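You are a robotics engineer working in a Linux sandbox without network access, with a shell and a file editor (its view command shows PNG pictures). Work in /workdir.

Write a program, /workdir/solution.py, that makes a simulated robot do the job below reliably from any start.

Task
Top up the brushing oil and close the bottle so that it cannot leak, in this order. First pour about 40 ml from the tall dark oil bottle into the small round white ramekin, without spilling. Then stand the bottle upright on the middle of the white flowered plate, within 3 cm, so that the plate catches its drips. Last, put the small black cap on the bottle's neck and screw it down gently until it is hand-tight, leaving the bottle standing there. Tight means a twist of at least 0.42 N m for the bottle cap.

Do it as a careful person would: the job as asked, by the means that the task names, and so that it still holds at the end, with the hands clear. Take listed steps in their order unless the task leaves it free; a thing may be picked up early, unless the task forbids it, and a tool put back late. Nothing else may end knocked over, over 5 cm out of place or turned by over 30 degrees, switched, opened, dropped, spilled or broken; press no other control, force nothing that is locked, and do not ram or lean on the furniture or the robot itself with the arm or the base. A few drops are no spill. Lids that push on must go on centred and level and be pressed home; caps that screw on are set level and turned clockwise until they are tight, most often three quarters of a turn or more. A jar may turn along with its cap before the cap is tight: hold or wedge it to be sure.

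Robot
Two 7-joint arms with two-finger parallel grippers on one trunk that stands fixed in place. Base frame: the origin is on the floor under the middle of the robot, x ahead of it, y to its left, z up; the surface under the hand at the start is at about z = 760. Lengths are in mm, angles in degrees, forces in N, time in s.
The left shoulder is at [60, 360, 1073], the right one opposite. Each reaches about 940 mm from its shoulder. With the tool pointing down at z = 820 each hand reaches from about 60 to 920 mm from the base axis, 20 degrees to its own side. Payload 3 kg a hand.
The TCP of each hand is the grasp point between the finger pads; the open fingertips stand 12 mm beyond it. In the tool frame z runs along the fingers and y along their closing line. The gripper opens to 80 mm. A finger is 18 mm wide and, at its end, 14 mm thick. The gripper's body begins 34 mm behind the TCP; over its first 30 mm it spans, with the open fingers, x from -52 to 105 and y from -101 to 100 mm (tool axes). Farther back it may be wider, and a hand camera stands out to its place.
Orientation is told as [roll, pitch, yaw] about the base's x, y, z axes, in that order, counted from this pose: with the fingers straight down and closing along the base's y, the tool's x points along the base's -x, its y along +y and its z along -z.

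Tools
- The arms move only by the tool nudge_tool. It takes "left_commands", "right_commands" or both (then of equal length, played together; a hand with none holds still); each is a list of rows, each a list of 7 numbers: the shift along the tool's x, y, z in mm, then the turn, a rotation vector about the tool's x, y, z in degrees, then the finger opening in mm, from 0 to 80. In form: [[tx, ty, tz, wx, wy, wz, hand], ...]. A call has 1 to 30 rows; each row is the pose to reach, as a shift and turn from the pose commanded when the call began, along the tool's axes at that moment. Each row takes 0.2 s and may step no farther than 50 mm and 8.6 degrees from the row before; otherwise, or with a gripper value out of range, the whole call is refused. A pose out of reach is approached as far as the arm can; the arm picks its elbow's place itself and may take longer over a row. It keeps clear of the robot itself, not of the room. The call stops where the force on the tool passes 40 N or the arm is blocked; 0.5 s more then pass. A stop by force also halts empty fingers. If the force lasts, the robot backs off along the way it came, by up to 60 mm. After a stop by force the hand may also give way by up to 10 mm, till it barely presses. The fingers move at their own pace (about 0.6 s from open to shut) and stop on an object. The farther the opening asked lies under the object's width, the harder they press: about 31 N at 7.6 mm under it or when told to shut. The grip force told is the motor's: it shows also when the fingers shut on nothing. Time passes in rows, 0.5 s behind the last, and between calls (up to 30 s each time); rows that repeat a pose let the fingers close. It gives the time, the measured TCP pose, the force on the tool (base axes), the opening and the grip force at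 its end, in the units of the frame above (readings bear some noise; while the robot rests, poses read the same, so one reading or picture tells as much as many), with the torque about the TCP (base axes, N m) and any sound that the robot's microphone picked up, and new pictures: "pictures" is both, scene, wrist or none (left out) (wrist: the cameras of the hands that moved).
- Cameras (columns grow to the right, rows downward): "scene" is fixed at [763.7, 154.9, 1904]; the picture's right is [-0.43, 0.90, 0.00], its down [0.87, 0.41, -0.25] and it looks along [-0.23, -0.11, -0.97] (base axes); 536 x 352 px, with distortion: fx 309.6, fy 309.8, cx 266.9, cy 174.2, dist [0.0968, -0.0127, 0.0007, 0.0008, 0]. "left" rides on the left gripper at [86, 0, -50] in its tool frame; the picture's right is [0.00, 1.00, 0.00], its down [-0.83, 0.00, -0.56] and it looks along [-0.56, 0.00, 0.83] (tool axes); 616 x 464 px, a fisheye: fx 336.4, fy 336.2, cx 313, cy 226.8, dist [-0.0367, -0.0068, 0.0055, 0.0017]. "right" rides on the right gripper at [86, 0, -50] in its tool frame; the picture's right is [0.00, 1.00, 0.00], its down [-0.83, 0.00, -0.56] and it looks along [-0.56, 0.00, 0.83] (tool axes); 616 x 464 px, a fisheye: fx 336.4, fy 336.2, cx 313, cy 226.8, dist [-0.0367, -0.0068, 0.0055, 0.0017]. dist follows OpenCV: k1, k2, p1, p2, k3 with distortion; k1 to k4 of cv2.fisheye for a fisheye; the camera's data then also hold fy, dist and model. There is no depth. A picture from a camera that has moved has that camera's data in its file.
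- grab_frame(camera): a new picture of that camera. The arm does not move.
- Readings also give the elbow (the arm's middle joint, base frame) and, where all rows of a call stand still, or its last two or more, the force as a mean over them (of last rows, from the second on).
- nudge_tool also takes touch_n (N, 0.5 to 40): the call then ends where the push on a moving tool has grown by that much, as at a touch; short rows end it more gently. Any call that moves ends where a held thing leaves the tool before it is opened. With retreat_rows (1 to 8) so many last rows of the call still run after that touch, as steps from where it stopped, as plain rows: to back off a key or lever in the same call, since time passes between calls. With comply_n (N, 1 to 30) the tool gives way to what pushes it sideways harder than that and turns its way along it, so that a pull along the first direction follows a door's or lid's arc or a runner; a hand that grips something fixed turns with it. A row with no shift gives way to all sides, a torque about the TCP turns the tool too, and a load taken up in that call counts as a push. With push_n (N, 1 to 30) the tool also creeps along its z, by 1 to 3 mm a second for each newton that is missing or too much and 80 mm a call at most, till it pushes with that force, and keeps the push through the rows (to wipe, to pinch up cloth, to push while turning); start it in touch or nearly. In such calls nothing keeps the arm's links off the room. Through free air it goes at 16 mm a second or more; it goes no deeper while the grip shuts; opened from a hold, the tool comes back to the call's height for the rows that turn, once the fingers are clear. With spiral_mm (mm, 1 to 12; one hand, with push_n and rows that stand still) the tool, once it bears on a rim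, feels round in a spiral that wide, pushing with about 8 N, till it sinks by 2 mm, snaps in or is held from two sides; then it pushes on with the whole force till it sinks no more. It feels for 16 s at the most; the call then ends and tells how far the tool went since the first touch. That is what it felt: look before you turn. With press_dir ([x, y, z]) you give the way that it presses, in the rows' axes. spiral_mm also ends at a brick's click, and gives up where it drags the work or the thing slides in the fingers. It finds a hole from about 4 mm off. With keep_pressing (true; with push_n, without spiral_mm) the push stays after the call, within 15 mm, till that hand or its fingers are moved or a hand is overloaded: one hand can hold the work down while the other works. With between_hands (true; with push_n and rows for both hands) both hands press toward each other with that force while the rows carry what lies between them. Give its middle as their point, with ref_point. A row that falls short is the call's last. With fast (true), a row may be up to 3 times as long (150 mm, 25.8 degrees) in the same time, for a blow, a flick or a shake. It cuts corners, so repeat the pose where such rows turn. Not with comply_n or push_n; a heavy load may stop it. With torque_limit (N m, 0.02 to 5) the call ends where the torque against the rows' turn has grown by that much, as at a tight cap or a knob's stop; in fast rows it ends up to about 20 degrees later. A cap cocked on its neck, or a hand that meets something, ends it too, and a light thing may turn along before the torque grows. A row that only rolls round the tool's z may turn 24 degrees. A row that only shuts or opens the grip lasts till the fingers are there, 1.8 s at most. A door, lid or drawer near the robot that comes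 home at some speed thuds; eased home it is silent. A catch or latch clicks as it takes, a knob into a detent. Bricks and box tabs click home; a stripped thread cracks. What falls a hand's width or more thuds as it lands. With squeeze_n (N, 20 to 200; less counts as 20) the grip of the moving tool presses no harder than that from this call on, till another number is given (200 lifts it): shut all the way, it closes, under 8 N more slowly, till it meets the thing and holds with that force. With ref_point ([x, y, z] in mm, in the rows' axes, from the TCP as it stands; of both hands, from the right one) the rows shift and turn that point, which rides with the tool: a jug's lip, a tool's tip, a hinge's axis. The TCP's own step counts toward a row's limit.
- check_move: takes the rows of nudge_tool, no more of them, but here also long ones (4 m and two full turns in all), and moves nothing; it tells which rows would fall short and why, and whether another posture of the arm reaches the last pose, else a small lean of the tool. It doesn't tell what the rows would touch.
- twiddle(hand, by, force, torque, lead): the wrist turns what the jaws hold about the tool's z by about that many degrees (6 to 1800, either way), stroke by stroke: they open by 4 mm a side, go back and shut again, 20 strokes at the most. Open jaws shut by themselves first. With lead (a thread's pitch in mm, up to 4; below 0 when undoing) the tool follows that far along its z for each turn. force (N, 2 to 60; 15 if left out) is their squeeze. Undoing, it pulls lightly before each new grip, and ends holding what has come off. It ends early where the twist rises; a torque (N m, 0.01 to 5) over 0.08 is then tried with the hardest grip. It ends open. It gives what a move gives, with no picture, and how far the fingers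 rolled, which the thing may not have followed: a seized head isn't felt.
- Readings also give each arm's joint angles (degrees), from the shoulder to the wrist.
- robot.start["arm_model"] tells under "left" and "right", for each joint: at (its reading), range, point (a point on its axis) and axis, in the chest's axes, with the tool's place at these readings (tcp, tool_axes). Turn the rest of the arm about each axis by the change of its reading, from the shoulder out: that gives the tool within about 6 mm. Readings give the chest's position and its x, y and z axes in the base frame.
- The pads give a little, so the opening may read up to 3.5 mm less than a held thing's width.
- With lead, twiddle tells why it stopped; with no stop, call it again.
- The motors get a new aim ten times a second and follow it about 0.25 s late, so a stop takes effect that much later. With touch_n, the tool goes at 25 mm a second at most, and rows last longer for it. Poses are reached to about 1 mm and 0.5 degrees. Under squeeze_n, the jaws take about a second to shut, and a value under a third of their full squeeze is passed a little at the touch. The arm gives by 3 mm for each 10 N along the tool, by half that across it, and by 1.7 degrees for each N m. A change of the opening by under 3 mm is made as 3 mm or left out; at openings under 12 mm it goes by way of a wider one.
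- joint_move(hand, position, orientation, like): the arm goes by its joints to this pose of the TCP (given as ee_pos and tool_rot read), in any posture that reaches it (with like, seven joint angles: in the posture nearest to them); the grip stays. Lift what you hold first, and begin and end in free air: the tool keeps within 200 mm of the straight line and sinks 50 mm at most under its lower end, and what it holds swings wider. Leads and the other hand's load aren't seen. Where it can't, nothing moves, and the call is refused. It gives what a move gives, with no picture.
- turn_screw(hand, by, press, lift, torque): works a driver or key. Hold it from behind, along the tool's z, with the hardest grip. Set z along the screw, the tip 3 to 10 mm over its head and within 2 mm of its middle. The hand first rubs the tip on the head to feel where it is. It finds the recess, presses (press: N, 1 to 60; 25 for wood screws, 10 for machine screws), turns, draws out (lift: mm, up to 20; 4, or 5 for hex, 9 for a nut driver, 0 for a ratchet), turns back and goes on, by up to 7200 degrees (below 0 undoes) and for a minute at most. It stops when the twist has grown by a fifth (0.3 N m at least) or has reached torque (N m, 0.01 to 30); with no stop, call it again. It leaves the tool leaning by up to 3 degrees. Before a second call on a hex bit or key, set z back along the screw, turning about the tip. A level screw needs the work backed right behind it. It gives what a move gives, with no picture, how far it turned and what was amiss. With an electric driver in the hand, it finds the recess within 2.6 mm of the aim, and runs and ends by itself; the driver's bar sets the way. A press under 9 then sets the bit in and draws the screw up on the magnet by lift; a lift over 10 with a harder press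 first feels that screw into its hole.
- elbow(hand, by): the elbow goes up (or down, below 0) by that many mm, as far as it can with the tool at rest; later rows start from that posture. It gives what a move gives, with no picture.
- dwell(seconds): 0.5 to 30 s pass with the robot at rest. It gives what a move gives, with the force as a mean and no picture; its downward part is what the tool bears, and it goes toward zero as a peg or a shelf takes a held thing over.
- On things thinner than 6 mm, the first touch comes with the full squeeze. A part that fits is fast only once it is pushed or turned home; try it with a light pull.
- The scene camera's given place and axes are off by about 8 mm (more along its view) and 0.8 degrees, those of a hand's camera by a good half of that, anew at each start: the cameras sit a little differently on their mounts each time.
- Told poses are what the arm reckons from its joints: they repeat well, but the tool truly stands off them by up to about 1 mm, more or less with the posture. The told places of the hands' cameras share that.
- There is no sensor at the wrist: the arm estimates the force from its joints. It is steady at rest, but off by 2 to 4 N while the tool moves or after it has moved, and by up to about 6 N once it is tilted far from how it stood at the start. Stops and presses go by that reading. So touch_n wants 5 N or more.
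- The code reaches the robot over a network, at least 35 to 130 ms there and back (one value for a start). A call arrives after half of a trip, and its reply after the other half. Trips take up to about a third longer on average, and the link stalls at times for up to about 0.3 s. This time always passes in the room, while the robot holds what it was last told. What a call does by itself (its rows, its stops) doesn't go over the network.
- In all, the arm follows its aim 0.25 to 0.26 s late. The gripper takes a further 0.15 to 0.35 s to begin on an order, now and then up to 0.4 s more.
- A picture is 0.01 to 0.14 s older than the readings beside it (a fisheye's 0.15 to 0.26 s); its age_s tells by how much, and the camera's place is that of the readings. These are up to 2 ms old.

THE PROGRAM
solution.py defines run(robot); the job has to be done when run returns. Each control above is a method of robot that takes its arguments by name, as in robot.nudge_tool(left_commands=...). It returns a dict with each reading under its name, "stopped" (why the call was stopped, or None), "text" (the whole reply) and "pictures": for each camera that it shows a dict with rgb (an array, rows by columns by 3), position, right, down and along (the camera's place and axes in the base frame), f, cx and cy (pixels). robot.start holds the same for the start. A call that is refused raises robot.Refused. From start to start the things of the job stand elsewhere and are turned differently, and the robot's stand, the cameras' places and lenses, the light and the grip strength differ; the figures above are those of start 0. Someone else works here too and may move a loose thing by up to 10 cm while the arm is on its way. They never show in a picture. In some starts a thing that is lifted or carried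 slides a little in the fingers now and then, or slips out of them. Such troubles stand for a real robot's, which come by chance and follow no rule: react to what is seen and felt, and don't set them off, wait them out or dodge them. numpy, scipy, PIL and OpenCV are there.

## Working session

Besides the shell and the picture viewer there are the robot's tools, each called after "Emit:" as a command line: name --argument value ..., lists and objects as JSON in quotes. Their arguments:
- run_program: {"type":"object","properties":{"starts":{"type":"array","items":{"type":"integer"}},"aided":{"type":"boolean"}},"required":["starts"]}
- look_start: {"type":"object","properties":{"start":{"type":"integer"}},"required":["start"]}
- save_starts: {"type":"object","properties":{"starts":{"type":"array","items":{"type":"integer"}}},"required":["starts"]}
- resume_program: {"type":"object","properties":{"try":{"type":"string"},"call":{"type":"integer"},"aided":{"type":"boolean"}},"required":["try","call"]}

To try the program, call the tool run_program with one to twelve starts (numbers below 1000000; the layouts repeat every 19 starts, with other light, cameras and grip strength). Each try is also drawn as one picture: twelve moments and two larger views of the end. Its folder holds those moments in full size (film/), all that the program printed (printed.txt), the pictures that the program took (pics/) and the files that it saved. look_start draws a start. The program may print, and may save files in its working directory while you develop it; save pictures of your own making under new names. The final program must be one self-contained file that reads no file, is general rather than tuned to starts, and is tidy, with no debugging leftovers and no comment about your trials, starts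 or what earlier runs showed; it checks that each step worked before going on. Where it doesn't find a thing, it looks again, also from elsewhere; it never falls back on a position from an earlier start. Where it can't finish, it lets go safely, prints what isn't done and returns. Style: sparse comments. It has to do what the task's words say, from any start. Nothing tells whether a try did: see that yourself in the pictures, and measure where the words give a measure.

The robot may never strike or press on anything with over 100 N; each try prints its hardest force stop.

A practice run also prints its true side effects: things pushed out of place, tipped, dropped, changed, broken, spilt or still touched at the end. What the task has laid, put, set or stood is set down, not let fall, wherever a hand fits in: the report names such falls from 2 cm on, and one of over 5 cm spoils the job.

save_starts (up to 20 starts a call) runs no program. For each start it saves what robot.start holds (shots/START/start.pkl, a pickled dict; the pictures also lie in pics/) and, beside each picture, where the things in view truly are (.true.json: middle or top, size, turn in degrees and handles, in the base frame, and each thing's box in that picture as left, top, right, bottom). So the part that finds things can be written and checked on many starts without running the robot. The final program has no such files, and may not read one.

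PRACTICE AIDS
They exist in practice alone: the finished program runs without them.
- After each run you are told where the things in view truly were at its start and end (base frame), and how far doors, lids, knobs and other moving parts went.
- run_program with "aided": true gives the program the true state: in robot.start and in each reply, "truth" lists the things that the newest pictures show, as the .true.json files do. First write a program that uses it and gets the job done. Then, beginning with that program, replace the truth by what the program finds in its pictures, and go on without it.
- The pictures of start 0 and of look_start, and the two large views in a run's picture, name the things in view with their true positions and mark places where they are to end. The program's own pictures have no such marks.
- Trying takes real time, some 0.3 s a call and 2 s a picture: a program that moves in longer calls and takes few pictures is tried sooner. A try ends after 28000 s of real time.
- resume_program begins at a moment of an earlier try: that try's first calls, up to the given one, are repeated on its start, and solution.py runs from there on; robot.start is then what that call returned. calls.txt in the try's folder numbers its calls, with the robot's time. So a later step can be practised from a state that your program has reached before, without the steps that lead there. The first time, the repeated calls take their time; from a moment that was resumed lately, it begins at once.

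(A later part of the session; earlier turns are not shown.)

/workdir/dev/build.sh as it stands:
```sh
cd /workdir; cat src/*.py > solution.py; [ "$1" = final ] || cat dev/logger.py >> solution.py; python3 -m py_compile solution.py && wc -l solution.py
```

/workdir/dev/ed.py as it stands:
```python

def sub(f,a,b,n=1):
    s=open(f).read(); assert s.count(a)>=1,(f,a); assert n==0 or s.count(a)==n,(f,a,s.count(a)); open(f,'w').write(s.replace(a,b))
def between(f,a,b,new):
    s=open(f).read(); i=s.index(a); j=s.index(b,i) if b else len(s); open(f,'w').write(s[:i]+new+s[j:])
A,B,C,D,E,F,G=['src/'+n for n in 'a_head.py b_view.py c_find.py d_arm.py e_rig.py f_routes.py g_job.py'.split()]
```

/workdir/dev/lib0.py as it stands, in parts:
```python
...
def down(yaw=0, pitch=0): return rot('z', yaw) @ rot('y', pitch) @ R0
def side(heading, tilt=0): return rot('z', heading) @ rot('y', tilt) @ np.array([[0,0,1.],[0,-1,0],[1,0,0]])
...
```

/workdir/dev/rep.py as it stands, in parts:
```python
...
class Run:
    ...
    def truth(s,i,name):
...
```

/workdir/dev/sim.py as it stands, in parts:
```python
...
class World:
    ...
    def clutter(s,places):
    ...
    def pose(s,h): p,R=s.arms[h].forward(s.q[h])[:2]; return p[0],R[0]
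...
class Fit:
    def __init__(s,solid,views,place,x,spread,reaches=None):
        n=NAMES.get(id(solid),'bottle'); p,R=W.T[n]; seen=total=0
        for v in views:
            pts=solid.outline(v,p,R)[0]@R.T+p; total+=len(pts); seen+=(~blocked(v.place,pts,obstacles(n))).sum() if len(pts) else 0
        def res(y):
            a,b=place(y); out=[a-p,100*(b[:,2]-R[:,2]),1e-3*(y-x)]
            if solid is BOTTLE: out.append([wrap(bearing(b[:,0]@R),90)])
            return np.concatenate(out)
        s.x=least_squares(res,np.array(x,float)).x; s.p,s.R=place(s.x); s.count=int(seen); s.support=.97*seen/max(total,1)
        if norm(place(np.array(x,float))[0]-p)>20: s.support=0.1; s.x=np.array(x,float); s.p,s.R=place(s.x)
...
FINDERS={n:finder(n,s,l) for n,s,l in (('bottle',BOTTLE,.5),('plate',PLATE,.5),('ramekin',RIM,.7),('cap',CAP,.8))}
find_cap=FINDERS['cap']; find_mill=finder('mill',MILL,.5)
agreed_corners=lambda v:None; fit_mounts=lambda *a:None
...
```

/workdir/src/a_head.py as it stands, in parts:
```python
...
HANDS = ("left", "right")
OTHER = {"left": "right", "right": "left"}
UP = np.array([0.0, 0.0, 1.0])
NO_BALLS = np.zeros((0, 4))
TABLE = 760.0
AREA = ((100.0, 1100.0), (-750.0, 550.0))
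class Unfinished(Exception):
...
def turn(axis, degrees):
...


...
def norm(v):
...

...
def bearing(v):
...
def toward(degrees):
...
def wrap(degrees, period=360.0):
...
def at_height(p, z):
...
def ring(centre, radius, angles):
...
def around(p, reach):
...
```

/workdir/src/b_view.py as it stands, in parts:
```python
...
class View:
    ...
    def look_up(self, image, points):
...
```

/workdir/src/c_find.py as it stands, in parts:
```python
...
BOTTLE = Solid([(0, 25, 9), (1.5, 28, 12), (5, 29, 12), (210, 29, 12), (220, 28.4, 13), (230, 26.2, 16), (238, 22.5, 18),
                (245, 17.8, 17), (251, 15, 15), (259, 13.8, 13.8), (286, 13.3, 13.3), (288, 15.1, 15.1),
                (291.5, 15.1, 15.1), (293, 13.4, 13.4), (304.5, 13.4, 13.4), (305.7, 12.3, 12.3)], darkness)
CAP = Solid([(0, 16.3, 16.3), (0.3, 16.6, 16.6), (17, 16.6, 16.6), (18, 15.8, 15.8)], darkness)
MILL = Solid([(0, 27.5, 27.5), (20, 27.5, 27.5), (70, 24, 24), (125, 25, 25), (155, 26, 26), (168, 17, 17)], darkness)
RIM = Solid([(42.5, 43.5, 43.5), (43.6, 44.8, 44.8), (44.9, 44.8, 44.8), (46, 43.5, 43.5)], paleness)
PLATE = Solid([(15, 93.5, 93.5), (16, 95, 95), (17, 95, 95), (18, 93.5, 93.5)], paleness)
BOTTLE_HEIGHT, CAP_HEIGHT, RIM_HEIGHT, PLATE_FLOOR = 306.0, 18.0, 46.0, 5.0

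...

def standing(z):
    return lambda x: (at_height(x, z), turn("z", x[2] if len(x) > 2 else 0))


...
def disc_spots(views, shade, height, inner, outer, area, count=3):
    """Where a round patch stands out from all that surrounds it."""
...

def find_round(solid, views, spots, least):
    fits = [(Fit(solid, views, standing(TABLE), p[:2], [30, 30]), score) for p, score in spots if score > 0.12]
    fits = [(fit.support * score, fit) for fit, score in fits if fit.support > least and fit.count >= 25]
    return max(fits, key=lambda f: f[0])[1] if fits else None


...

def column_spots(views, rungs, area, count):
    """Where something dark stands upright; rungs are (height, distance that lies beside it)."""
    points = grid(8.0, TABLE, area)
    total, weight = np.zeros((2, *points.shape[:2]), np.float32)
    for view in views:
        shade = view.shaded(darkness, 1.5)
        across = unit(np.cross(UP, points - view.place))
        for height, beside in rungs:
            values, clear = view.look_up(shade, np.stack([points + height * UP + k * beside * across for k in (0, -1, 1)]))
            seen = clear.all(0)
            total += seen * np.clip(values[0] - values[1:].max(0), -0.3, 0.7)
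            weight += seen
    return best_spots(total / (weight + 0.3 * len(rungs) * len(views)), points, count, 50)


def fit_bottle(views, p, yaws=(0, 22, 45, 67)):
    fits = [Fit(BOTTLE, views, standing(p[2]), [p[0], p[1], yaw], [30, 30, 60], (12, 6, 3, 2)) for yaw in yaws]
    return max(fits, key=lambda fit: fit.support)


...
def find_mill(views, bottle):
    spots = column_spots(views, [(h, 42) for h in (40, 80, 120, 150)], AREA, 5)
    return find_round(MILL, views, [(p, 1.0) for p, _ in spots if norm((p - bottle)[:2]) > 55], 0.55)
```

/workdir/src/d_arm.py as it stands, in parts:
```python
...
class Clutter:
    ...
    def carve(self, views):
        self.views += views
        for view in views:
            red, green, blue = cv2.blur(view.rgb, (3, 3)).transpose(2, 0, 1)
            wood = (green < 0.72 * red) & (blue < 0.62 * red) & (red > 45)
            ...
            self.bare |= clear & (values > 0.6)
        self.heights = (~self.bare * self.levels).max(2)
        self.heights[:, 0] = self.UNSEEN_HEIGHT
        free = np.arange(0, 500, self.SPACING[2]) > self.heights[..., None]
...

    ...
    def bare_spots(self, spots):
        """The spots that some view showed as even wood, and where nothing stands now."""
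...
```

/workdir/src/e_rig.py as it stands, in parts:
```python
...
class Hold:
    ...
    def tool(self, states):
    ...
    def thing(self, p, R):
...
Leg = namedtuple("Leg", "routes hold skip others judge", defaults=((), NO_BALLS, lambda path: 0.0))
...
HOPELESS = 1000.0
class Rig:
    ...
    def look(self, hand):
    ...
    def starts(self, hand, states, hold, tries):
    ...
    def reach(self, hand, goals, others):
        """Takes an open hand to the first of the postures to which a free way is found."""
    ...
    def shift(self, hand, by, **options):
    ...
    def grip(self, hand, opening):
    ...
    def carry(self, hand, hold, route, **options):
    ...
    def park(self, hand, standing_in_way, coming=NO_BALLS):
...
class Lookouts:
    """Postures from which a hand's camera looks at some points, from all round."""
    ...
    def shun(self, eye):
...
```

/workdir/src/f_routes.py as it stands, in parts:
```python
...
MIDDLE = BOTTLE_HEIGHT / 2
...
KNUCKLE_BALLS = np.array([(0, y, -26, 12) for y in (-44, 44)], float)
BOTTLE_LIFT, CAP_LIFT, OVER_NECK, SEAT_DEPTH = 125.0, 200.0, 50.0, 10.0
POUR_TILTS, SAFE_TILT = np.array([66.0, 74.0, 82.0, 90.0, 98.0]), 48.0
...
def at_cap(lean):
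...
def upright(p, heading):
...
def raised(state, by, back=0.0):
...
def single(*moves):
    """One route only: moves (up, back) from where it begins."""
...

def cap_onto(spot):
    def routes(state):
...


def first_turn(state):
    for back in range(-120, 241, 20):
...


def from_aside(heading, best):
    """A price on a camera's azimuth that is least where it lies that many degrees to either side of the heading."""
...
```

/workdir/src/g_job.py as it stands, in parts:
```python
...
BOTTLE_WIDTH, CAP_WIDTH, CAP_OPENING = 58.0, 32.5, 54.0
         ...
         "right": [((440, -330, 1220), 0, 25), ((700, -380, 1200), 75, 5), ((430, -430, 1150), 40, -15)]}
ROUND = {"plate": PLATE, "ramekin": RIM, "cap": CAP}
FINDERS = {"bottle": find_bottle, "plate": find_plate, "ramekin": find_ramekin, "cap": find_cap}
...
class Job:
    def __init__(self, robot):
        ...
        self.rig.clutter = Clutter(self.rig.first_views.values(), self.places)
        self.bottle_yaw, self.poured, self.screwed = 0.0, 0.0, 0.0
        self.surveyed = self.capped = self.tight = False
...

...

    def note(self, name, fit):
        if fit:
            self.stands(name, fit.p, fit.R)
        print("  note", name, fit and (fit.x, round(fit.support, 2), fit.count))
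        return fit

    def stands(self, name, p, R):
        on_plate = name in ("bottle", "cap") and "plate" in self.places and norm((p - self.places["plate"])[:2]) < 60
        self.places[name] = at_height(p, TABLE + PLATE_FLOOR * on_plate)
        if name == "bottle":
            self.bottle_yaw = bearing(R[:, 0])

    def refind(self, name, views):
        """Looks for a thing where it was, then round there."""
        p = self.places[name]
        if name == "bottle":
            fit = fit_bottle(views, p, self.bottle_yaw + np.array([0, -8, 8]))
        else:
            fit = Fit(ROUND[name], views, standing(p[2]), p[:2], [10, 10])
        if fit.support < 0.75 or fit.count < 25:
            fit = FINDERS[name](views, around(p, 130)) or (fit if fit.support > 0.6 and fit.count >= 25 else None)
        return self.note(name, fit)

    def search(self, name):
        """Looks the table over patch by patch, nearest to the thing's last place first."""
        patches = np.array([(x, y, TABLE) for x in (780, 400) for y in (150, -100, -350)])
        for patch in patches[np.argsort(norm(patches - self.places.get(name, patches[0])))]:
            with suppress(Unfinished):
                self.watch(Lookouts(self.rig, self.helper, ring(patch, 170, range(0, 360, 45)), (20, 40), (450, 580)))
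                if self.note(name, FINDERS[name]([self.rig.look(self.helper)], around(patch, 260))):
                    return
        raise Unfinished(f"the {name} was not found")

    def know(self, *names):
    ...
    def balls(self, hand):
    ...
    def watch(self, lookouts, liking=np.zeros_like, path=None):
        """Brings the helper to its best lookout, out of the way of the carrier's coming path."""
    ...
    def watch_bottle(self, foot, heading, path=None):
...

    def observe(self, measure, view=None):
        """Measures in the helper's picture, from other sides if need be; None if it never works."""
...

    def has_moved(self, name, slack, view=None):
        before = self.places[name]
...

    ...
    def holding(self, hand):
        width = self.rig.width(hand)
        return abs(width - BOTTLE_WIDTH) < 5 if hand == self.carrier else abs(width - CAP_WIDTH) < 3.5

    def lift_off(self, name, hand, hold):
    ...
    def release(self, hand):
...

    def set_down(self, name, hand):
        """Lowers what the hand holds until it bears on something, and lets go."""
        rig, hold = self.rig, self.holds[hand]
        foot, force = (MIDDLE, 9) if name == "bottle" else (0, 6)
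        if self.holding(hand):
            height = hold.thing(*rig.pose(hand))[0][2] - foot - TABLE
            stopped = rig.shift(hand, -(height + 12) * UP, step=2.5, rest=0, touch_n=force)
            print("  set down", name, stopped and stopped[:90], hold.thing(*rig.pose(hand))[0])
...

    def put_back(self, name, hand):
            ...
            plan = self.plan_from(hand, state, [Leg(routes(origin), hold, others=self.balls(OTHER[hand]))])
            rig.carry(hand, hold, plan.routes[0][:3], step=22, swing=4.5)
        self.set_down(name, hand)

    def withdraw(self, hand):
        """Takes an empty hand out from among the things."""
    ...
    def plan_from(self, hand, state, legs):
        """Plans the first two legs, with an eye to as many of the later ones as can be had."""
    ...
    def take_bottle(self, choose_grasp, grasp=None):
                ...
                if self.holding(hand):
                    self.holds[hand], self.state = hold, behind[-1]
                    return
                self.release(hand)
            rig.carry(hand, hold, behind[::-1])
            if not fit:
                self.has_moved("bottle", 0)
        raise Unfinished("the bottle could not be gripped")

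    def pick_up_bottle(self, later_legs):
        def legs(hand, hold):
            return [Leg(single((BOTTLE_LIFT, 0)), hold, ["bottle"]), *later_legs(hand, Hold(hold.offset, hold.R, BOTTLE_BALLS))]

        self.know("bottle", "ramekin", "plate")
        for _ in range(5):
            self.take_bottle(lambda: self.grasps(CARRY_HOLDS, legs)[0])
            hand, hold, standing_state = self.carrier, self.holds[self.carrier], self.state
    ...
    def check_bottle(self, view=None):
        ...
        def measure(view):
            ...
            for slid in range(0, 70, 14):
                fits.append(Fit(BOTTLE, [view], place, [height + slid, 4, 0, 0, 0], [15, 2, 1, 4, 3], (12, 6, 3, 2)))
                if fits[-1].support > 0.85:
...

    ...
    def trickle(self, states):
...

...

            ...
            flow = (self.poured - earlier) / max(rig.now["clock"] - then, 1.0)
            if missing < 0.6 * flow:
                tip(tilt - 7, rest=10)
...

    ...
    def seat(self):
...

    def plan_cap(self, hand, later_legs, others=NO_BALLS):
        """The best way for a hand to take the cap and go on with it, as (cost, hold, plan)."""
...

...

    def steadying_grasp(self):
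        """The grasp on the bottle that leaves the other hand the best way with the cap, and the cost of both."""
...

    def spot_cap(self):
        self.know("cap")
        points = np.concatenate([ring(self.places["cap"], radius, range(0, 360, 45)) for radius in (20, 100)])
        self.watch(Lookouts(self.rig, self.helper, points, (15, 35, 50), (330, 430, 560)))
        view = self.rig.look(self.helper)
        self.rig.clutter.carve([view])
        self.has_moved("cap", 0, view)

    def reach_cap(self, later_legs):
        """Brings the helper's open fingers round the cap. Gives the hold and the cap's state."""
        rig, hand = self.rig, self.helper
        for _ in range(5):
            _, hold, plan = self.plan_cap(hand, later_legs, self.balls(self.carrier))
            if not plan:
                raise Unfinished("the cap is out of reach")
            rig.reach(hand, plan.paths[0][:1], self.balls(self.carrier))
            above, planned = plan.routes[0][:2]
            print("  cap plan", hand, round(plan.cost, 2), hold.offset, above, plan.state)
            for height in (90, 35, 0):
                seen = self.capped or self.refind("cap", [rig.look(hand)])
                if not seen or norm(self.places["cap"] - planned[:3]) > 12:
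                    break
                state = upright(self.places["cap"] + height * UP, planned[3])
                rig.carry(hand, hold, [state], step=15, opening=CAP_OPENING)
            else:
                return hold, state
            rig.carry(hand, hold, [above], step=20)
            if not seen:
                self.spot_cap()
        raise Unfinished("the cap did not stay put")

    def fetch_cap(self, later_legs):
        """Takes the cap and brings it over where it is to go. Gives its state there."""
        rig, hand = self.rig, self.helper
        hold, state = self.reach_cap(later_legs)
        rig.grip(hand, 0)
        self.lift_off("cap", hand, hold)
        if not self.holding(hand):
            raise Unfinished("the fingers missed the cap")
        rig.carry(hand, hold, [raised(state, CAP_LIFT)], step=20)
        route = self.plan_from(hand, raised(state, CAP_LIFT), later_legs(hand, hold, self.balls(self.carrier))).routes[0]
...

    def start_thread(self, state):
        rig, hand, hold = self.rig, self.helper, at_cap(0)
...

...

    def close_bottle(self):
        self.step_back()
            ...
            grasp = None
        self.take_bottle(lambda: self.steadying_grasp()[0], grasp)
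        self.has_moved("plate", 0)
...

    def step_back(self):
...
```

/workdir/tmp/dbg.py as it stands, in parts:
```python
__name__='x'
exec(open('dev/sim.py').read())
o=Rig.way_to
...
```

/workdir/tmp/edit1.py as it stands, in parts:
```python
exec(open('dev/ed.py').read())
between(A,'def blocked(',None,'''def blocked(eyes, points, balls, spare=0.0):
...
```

View /workdir/tmp/m.png

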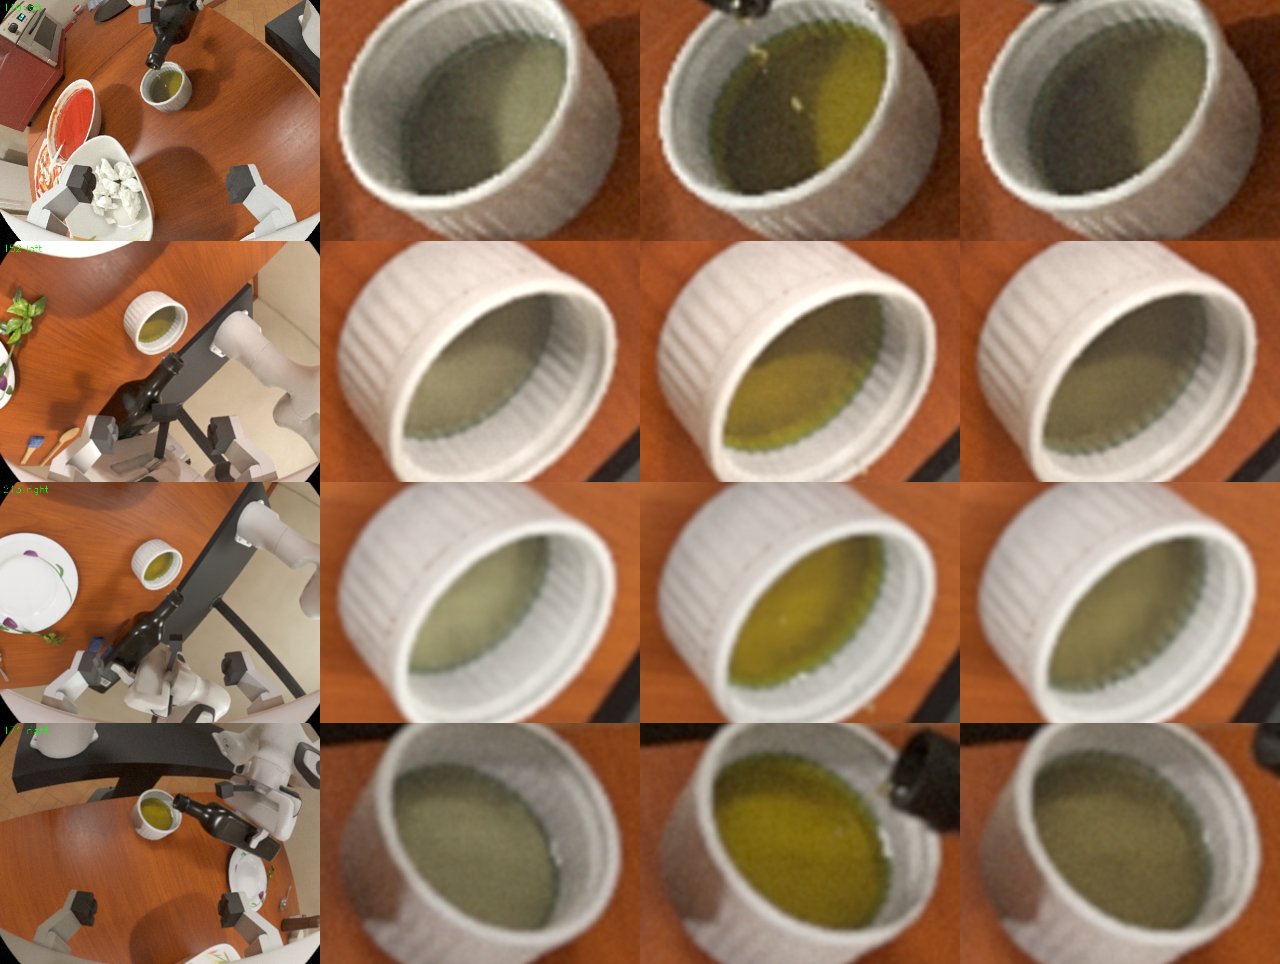

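```bash
cd /workdir && export OMP_NUM_THREADS=1 OPENBLAS_NUM_THREADS=1 && cat > tmp/edit2.py <<'EOF'
exec(open('dev/ed.py').read())
sub(D,'''        self.heights = (~self.bare * self.levels).max(2)
''','''        filled = ~self.bare
        for level in range(1, len(self.levels)):
            filled[..., level] &= ndimage.binary_dilation(filled[..., level - 1])
        self.heights = (filled * self.levels).max(2)
''')
between(C,'def find_round(','def column_spots','''def fit_round(solid):
    return lambda views, p: Fit(solid, views, standing(p[2]), p[:2], [20, 20])


def fit_cap(views, p):
    """The cap may stand on either end or, once dropped, lie on its side."""
    def lying(x):
        return at_height(x, p[2] + CAP_RADIUS) - CAP_HEIGHT / 2 * toward(x[2]), turn("z", x[2]) @ turn("y", 90)

    fit = fit_round(CAP)(views, p)
    others = [Fit(CAP, views, lying, [*p[:2], heading], [20, 20, 30]) for heading in range(0, 180, 36) if fit.support < 0.9]
    return max([fit, *others], key=lambda other: other.support + 0.08 * (other is fit))


def looks_hollow(view, cap):
    """An upturned cap shows a rim that is lighter than its inside."""
    rings = np.array([ring(cap + CAP_HEIGHT * UP, radius, range(0, 360, 10)) for radius in (11, 12, 14, 15)])
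    light, clear = view.look_up(np.log(view.rgb.mean(2) + 10), rings)
    print("  hollow", round(np.percentile(light[2:].max(0) - light[:2].min(0), 25), 2), round(norm(view.place - cap)))
    return clear.all() and np.percentile(light[2:].max(0) - light[:2].min(0), 25) > 0.13


def best_fit(fitter, views, spots, least):
    fits = [(fitter(views, at_height(p, TABLE)), score) for p, score in spots if score > 0.12]
    fits = [(fit.support * score, fit) for fit, score in fits if fit.support > least and fit.count >= 25]
    return max(fits, key=lambda f: f[0])[1] if fits else None


def find_plate(views, area=AREA):
    return best_fit(fit_round(PLATE), views, disc_spots(views, paleness, 17, 89, 102, area), 0.5)


def find_ramekin(views, area=AREA):
    return best_fit(fit_round(RIM), views, disc_spots(views, paleness, 45, 41.5, 51, area), 0.55)


def find_cap(views, area=AREA):
    return best_fit(fit_cap, views, disc_spots(views, darkness, 12, 9, 27, area, 5), 0.7)


''')
sub(C,'return find_round(MILL, views,','return best_fit(fit_round(MILL), views,')
sub(C,'BOTTLE_HEIGHT, CAP_HEIGHT, RIM_HEIGHT, PLATE_FLOOR = 306.0, 18.0, 46.0, 5.0','BOTTLE_HEIGHT, CAP_HEIGHT, CAP_RADIUS, RIM_HEIGHT, PLATE_FLOOR = 306.0, 18.0, 16.6, 46.0, 5.0')
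sub(C,'''def fit_bottle(views, p, yaws=(0, 22, 45, 67)):
    fits = [Fit(BOTTLE, views, standing(p[2]), [p[0], p[1], yaw], [30, 30, 60], (12, 6, 3, 2)) for yaw in yaws]''','''def fit_bottle(views, p):
    fits = [Fit(BOTTLE, views, standing(p[2]), [*p[:2], yaw], [30, 30, 60], (12, 6, 3, 2)) for yaw in (0, 22, 45, 67)]''')
sub(C,'''def standing(z):
    return lambda x: (at_height(x, z), turn("z", x[2] if len(x) > 2 else 0))''','''def standing(z, yaw=0.0):
    return lambda x: (at_height(x, z), turn("z", x[2] if len(x) > 2 else yaw))''')
between(F,'def cap_onto(','def first_turn','''def cap_ways(state, spot, heights, tip=0.0):
    """Straight up, across at one of the heights over the table while turning, and straight down."""
    for change, height in itertools.product(range(-180, 181, 20), heights):
        goal = np.r_[spot, state[3] + change, tip, 0]
        yield ([state, raised(state, TABLE + height - state[2]), raised(goal, TABLE + height - goal[2]), goal],
               abs(change) / 800 + (height - heights[0]) / 800)


def cap_onto(spot):
    return lambda state: cap_ways(state, spot, [OVER_NECK])


''')
sub(F,'BOTTLE_LIFT, CAP_LIFT, OVER_NECK, SEAT_DEPTH = 125.0, 200.0, 50.0, 10.0','''BOTTLE_LIFT, OVER_CAP, OVER_NECK, SEAT_DEPTH = 125.0, 200.0, 360.0, 10.0
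CAP_LEANS, TIPPING_LEANS, TIPPING_RAISE = (0, 10, -10, 18, -18, 26, -24, 34, 40, 46), (-32, 60), 20.0''')
sub(G,'ROUND = {"plate": PLATE, "ramekin": RIM, "cap": CAP}','FITTERS = {"plate": fit_round(PLATE), "ramekin": fit_round(RIM), "cap": fit_cap}')
sub(G,'self.bottle_yaw, self.poured, self.screwed = 0.0, 0.0, 0.0','self.bottle_yaw, self.cap_top, self.poured, self.screwed = 0.0, UP, 0.0, 0.0')
between(G,'    def note(','    def search(','''    def note(self, name, fit):
        if fit and name == "cap":
            axis, view = fit.R[:, 2], min((edges[0] for edges in fit.edges), key=lambda view: norm(view.place - fit.p))
            upturned = axis @ self.cap_top < -0.3 or axis[2] > 0.9 and looks_hollow(view, fit.p)
            self.cap_top = -axis if upturned else axis
            self.stands(name, fit.p + CAP_HEIGHT / 2 * axis, fit.R)
        elif fit:
            self.stands(name, fit.p, fit.R)
        print("  note", name, fit and (fit.x, round(fit.support, 2), fit.count))
        return fit

    def stands(self, name, p, R):
        on_plate = name in ("bottle", "cap") and "plate" in self.places and norm((p - self.places["plate"])[:2]) < 70
        self.places[name] = at_height(p, TABLE + PLATE_FLOOR * on_plate)
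        if name == "bottle":
            self.bottle_yaw = bearing(R[:, 0])

    def refind(self, name, views):
        """Looks for a thing where it was, then round there."""
        p = self.places[name]
        if name == "bottle":
            fit = Fit(BOTTLE, views, standing(p[2], self.bottle_yaw), p[:2], [20, 20])
        else:
            fit = FITTERS[name](views, p)
        if fit.support < 0.75 or fit.count < 25:
            found = FINDERS[name](views, around(p, 130))
            if fit.support < 0.6 or fit.count < 25 or found and found.support > fit.support + 0.1:
                fit = found
        return self.note(name, fit)

''')
sub(G,'''                self.watch(Lookouts(self.rig, self.helper, ring(patch, 170, range(0, 360, 45)), (20, 40), (450, 580)))''','''                lookouts = Lookouts(self.rig, self.helper, ring(patch, 170, range(0, 360, 45)), (20, 40), (430, 560))
                self.watch(lookouts, from_aside(self.rig.random.uniform(0, 360), 0))''')
between(G,'    def observe(','    def has_moved(','''    def views(self, first=None):
        """The helper's picture and, as long as more are asked for, pictures from two other sides."""
        yield (view := first or self.rig.look(self.helper))
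        for _ in range(2):
            self.lookout[0].shun(view.place)
            self.watch(*self.lookout)
            yield (view := self.rig.look(self.helper))

    def observe(self, measure, view=None):
        return next(filter(None, map(measure, self.views(view))), None)

''')
sub(G,'return abs(width - BOTTLE_WIDTH) < 5 if','return -5 < width - BOTTLE_WIDTH < 9 if')
sub(G,'''                    self.holds[hand], self.state = hold, behind[-1]
                    return
                self.release(hand)
            rig.carry(hand, hold, behind[::-1])
            if not fit:
                self.has_moved("bottle", 0)
        raise Unfinished("the bottle could not be gripped")
''','''                    self.holds[hand], self.state = hold, behind[-1]
                    middle, axes = hold.thing(*rig.pose(hand))
                    return self.stands("bottle", middle + axes[:, 0] * ((state[:3] - middle) @ axes[:, 0]), axes)
                self.release(hand)
            rig.carry(hand, hold, behind[::-1])
            self.size_up_bottle()
        raise Unfinished("the bottle could not be gripped")

    def size_up_bottle(self):
        """Finds the bottle anew; how it is turned shows only from several sides."""
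        self.has_moved("bottle", 0)
        self.watch_bottle(self.places["bottle"], self.bottle_yaw)
        fit = fit_bottle([self.rig.look(self.carrier), *self.views()], self.places["bottle"])
        self.note("bottle", fit.support > 0.5 and fit)
''')
sub(G,'[15, 2, 1, 4, 3]','[15, 5, 1.5, 4, 3]')
sub(G,'if missing < 0.6 * flow:','if missing < 1.2 + 0.6 * flow:')
between(G,'    def plan_cap(','    def steadying_grasp(','''    def cap_yaws(self):
        """A lying cap is taken across its axis, a standing one any way round."""
        return np.arange(-180, 180, 10) if abs(self.cap_top[2]) > 0.5 else bearing(self.cap_top) + np.array([0, 180])

    def plan_cap(self, hand, later_legs, others=NO_BALLS):
        """The best way for a hand to take the cap and go on with it, as (cost, hold, plan)."""
        rig, options = self.rig, [(HOPELESS, None, None)]
        if self.capped:
            self.places["cap"] = self.seat()
        above = [upright(self.places["cap"] + OVER_CAP * UP, yaw) for yaw in self.cap_yaws()]
        for lean in CAP_LEANS:
            hold = at_cap(lean)
            legs = [Leg(single((-OVER_CAP, 0)), hold, ["cap"], others), *later_legs(hand, hold, others)]
            if plan := rig.plan(hand, rig.starts(hand, above, hold, 220 // len(above)), legs):
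                options.append((plan.cost + abs(lean) / 100, hold, plan))
        return min(options, key=lambda option: option[0])

    def neck_legs(self, _hand, hold, others):
        return [Leg(cap_onto(self.seat()), hold, ["cap"], others), Leg(first_turn, at_cap(0), ["cap"], others)]

    def aside_legs(self, hand, hold, others):
        """To bare table beside the plate. A cap that is not upright is set down tipped toward that."""
        spots = np.concatenate([ring(self.places["plate"], radius, range(0, 360, 15)) for radius in (210, 250)])
        spots = self.rig.clutter.bare_spots(spots)
        prices = norm((spots - self.rig.arms[hand].shoulder - 400 * toward(0))[:, :2]) / 400
        prices += norm(spots - self.places["cap"]) / 800
        lean = np.degrees(np.arcsin(-hold.R[0, 2]))

        def routes(state):
            top = self.cap_top @ turn("z", state[3])
            tips = [0] if top[2] > 0.5 else [t for t in TIPPING_LEANS - lean if (turn("y", t) @ top - top)[2] > 0.76]
            for tip, i in itertools.product(tips, np.argsort(prices)[:3]):
                spot = spots[i] + (tip != 0) * (hold.offset + TIPPING_RAISE * UP - turn("y", tip) @ hold.offset)
                yield from ((route, price + prices[i]) for route, price in cap_ways(state, spot, (70, 200, OVER_NECK), tip))
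        return [Leg(routes, hold, ["cap"], others)]

''')
between(G,'    def spot_cap(','    def start_thread(','''    def spot_cap(self):
        self.know("cap")
        for _ in range(3):
            points = np.concatenate([ring(self.places["cap"], radius, range(0, 360, 45)) for radius in (20, 100)])
            self.watch(Lookouts(self.rig, self.helper, points, (15, 35), (260, 340, 430, 560)))
            view = self.rig.look(self.helper)
            self.rig.clutter.carve([view])
            if not self.has_moved("cap", 80, view):
                break

    def reach_cap(self, later_legs):
        """Brings the helper's open fingers round the cap. Gives the hold and the cap's state."""
        rig, hand, way_up = self.rig, self.helper, round(self.cap_top[2])
        for _ in range(5):
            _, hold, plan = self.plan_cap(hand, later_legs, self.balls(self.carrier))
            if not plan:
                raise Unfinished("the cap is out of reach")
            rig.reach(hand, plan.paths[0][:1], self.balls(self.carrier))
            above, planned = plan.routes[0]
            print("  cap plan", hand, round(plan.cost, 2), hold.offset, above, plan.state, self.cap_top)
            for height in (90, 35, 0):
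                seen = self.capped or self.refind("cap", [rig.look(hand)])
                skew = min(wrap(self.cap_yaws() - planned[3]), key=abs)
                if not seen or norm(self.places["cap"] - planned[:3]) > 12 or abs(skew) > 12 or round(self.cap_top[2]) != way_up:
                    break
                state = upright(self.places["cap"] + height * UP, planned[3] + skew)
                rig.carry(hand, hold, [state], step=15, opening=CAP_OPENING)
            else:
                return hold, state
            rig.carry(hand, hold, [above], step=20)
            if not seen:
                self.spot_cap()
            if round(self.cap_top[2]) != way_up:
                raise Unfinished("the cap lies another way up than it seemed")
        raise Unfinished("the cap did not stay put")

    def fetch_cap(self, later_legs):
        """Takes the cap and brings it just over where it is to go. Gives its state there."""
        rig, hand = self.rig, self.helper
        hold, state = self.reach_cap(later_legs)
        route = self.plan_from(hand, state, later_legs(hand, hold, self.balls(self.carrier))).routes[0]
        rig.grip(hand, 0)
        self.lift_off("cap", hand, hold)
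        self.cap_top = hold.tool(route[-1])[1] @ hold.tool(state)[1].T @ self.cap_top
        with suppress(Halted):
            if self.holding(hand):
                rig.carry(hand, hold, [*route[:-1], raised(route[-1], SEAT_DEPTH + 14)], swing=8)
                if self.holding(hand):
                    return route[-1]
        self.cap_top = UP
        raise Unfinished("the cap's way was barred" if self.holding(hand) else "the cap slipped from the fingers")

    def best_mover(self):
        return min((self.plan_cap(hand, self.aside_legs)[0], hand) for hand in HANDS)

    def move_cap_aside(self):
        self.carrier = OTHER[self.best_mover()[1]]
        self.rig.park(self.carrier, self.balls(self.helper))
        state = self.fetch_cap(self.aside_legs)
        self.set_down("cap", self.helper, state[2] - (0 if state[4] else 12))
        self.withdraw(self.helper)
        self.spot_cap()

    def free_cap(self):
        """Moves the cap aside now if the bottle, once on the plate, would bar the way to it."""
        def pick_cost():
            return min(self.plan_cap(hand, lambda *_: [])[0] for hand in HANDS)

        home, self.places["bottle"] = self.places["bottle"], self.places["plate"]
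        later = pick_cost()
        self.places["bottle"] = home
        print("  free cap", later)
        if later > 1.2 and pick_cost() < later - 0.2:
            self.move_cap_aside()

    def seat_cap(self, seated):
        """Feels the cap onto the neck and lets go, so that it settles level."""
        rig, hand, hold = self.rig, self.helper, self.holds[self.helper]
        for ahead in (0, 4, -4):
            rig.carry(hand, hold, [raised(seated, SEAT_DEPTH + 10, ahead)], step=10)
            free = rig.force(hand)
            rig.shift(hand, -(SEAT_DEPTH + 16) * UP, step=1.5, rest=0, touch_n=6)
            touched = height = hold.thing(*rig.pose(hand))[0][2] - seated[2]
            if self.holding(hand) and touched > SEAT_DEPTH - 4:
                rig.shift(hand, 0.0, rest=4, push_n=8, spiral_mm=6, press_dir=(-UP @ rig.aims[hand][1]).tolist())
                height = hold.thing(*rig.pose(hand))[0][2] - seated[2]
            sunk, caught = max(SEAT_DEPTH, touched) - height > 4, norm((rig.force(hand) - free)[:2]) > 9
            print("  seat", touched, height, rig.force(hand) - free, hold.thing(*rig.pose(hand))[0] - seated[:3])
            if sunk or caught or not self.holding(hand):
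                self.release(hand)
                self.capped, self.screwed = True, 0.0
                return seated
        raise Unfinished("the cap would not go onto the neck")

''')
sub(G,'''    def set_down(self, name, hand):
        """Lowers what the hand holds until it bears on something, and lets go."""
        rig, hold = self.rig, self.holds[hand]
        foot, force = (MIDDLE, 9) if name == "bottle" else (0, 6)
        if self.holding(hand):
            height = hold.thing(*rig.pose(hand))[0][2] - foot - TABLE
            stopped = rig.shift(hand, -(height + 12) * UP, step=2.5, rest=0, touch_n=force)''','''    def set_down(self, name, hand, lowest=TABLE - 12):
        """Lowers what the hand holds until it bears on something, and lets go."""
        rig, hold = self.rig, self.holds[hand]
        foot, force = (MIDDLE, 9) if name == "bottle" else (0, 6)
        if self.holding(hand):
            height = hold.thing(*rig.pose(hand))[0][2] - foot - lowest
            stopped = rig.shift(hand, -height * UP, step=2.5, rest=0, touch_n=force)''')
sub(G,'''            rig.carry(hand, hold, plan.routes[0][:3], step=22, swing=4.5)
''','''            rig.carry(hand, hold, plan.routes[0][:3], step=22, swing=4.5)
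        if self.holding(hand) and name == "cap":
            rig.shift(hand, min(TABLE + 70 - rig.pose(hand)[0][2], 0) * UP)
''')
between(G,'    def close_bottle(','        self.take_bottle(lambda: self.steadying','''    def ready_cap(self):
        """Gets the cap upright and within reach. Gives the grasp that steadies the bottle meanwhile."""
        if not self.capped:
            self.spot_cap()
        for _ in range(8):
            if self.cap_top[2] > 0.5:
                grasp, cost = self.steadying_grasp()
                if cost < 4.5 or self.capped:
                    return grasp
            self.move_cap_aside()
        raise Unfinished("the cap could not be set upright")

    def close_bottle(self):
        self.step_back()
''')
sub(G,'self.take_bottle(lambda: self.steadying_grasp()[0], grasp)','self.take_bottle(lambda: self.steadying_grasp()[0], self.ready_cap())')
sub('dev/sim.py',"find_cap=FINDERS['cap'];","find_cap=FINDERS['cap']; FITTERS['cap']=fit_round(CAP); looks_hollow=lambda *a:False;")
sub('dev/sim.py',"s.x=least_squares(res,","s.edges=[(v,) for v in views]; s.x=least_squares(res,")
EOF
python3 tmp/edit2.py && sh dev/build.sh && cat > dev/t34.py <<'E'
exec(open('dev/rep.py').read())
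import re,builtins
out=[]
for run in sys.argv[1:]:
    print=lambda *a:None
    r=Run(run); line=run+': '
    for l in open(f'runs/{run}/debug.txt'):
        m=re.match(r'\[(\d+)\]   note cap \(array\(\[(.*?),(.*?)[\],]',l)
        if not m or int(m.group(1))<15: continue
        i=int(m.group(1)); v=r.view(i); p=np.array([float(m.group(2)),float(m.group(3)),TABLE])
        f=fit_cap([v],p); g=find_cap([v],around(p,130)); h=[]
        print=lambda *a:h.extend(a[1:]); looks_hollow(v,f.p); t=r.truth(i,'bottle cap')
        line+=f"[{t and t['tilt']} {'L' if len(f.x)>2 else 'S'}{f.support:.2f} {'miss ' if not g or norm(g.p-f.p)>12 else ''}{h[0]:.2f}@{h[1]}] "
    builtins.print(line,flush=True)
E
python3 dev/t34.py 021_start39 021_start40 021_start44 019_start13 > tmp/a.txt & python3 dev/t34.py 021_start47 021_start50 021_start54 019_start4 > tmp/b.txt; wait; cat tmp/a.txt tmp/b.txt
```

```text
1704 solution.py
021_start39: [0 S1.00 -0.07@325] [0 S1.00 0.00@302] [0 S1.00 0.01@195] [0 S0.99 0.13@142] 
021_start40: [0 S1.00 -0.01@261] [0 S1.00 -0.09@163] [0 S1.00 miss -0.10@119] [0 S1.00 -0.05@323] [0 S1.00 -0.01@261] [0 S1.00 0.03@162] [0 S1.00 0.16@119] 
021_start44: [0 S1.00 0.02@267] [0 S1.00 -0.04@166] [0 S1.00 -0.07@126] [0 S1.00 0.03@320] [0 S1.00 0.01@278] [0 S1.00 0.02@177] [0 S1.00 0.04@129] 
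019_start13: [None S1.00 -0.04@578] [0 S1.00 0.00@318] [0 S1.00 -0.01@210] [0 S0.97 0.03@155] [None S0.94 0.33@555] [180 S0.85 0.25@315] [180 S0.88 0.46@206] [180 S1.00 0.63@153] [None S0.96 miss 0.32@565] [None S0.90 0.34@314] [None S0.89 miss 0.41@207] [None S1.00 0.57@153] [180 S0.98 0.32@477] [180 S0.90 0.33@436] [180 S0.00 miss 0.00@474] 
021_start47: [0 S1.00 -0.01@334] [0 S1.00 0.01@321] [0 S1.00 0.01@212] [0 S1.00 0.00@157] [0 S1.00 0.01@280] [0 S1.00 0.07@179] [0 S1.00 0.03@134] 
021_start50: [0 S1.00 -0.07@333] [0 S1.00 0.01@310] [0 S1.00 0.05@201] [0 S1.00 0.08@147] [0 S1.00 -0.08@274] [0 S1.00 -0.13@172] [0 S1.00 0.00@128] [0 S1.00 -0.03@322] [0 S1.00 0.02@274] [0 S0.99 -0.05@173] [0 S1.00 miss -0.20@128] 
021_start54: [0 S1.00 0.01@318] [0 S1.00 0.01@209] [0 S1.00 0.05@155] [0 S1.00 -0.07@333] [0 S1.00 -0.08@288] [0 S1.00 -0.12@185] [0 S1.00 -0.03@139] 
019_start4: [0 S1.00 -0.04@591] [0 S1.00 -0.01@303] [0 S1.00 -0.02@197] [0 S1.00 0.03@146] 
```

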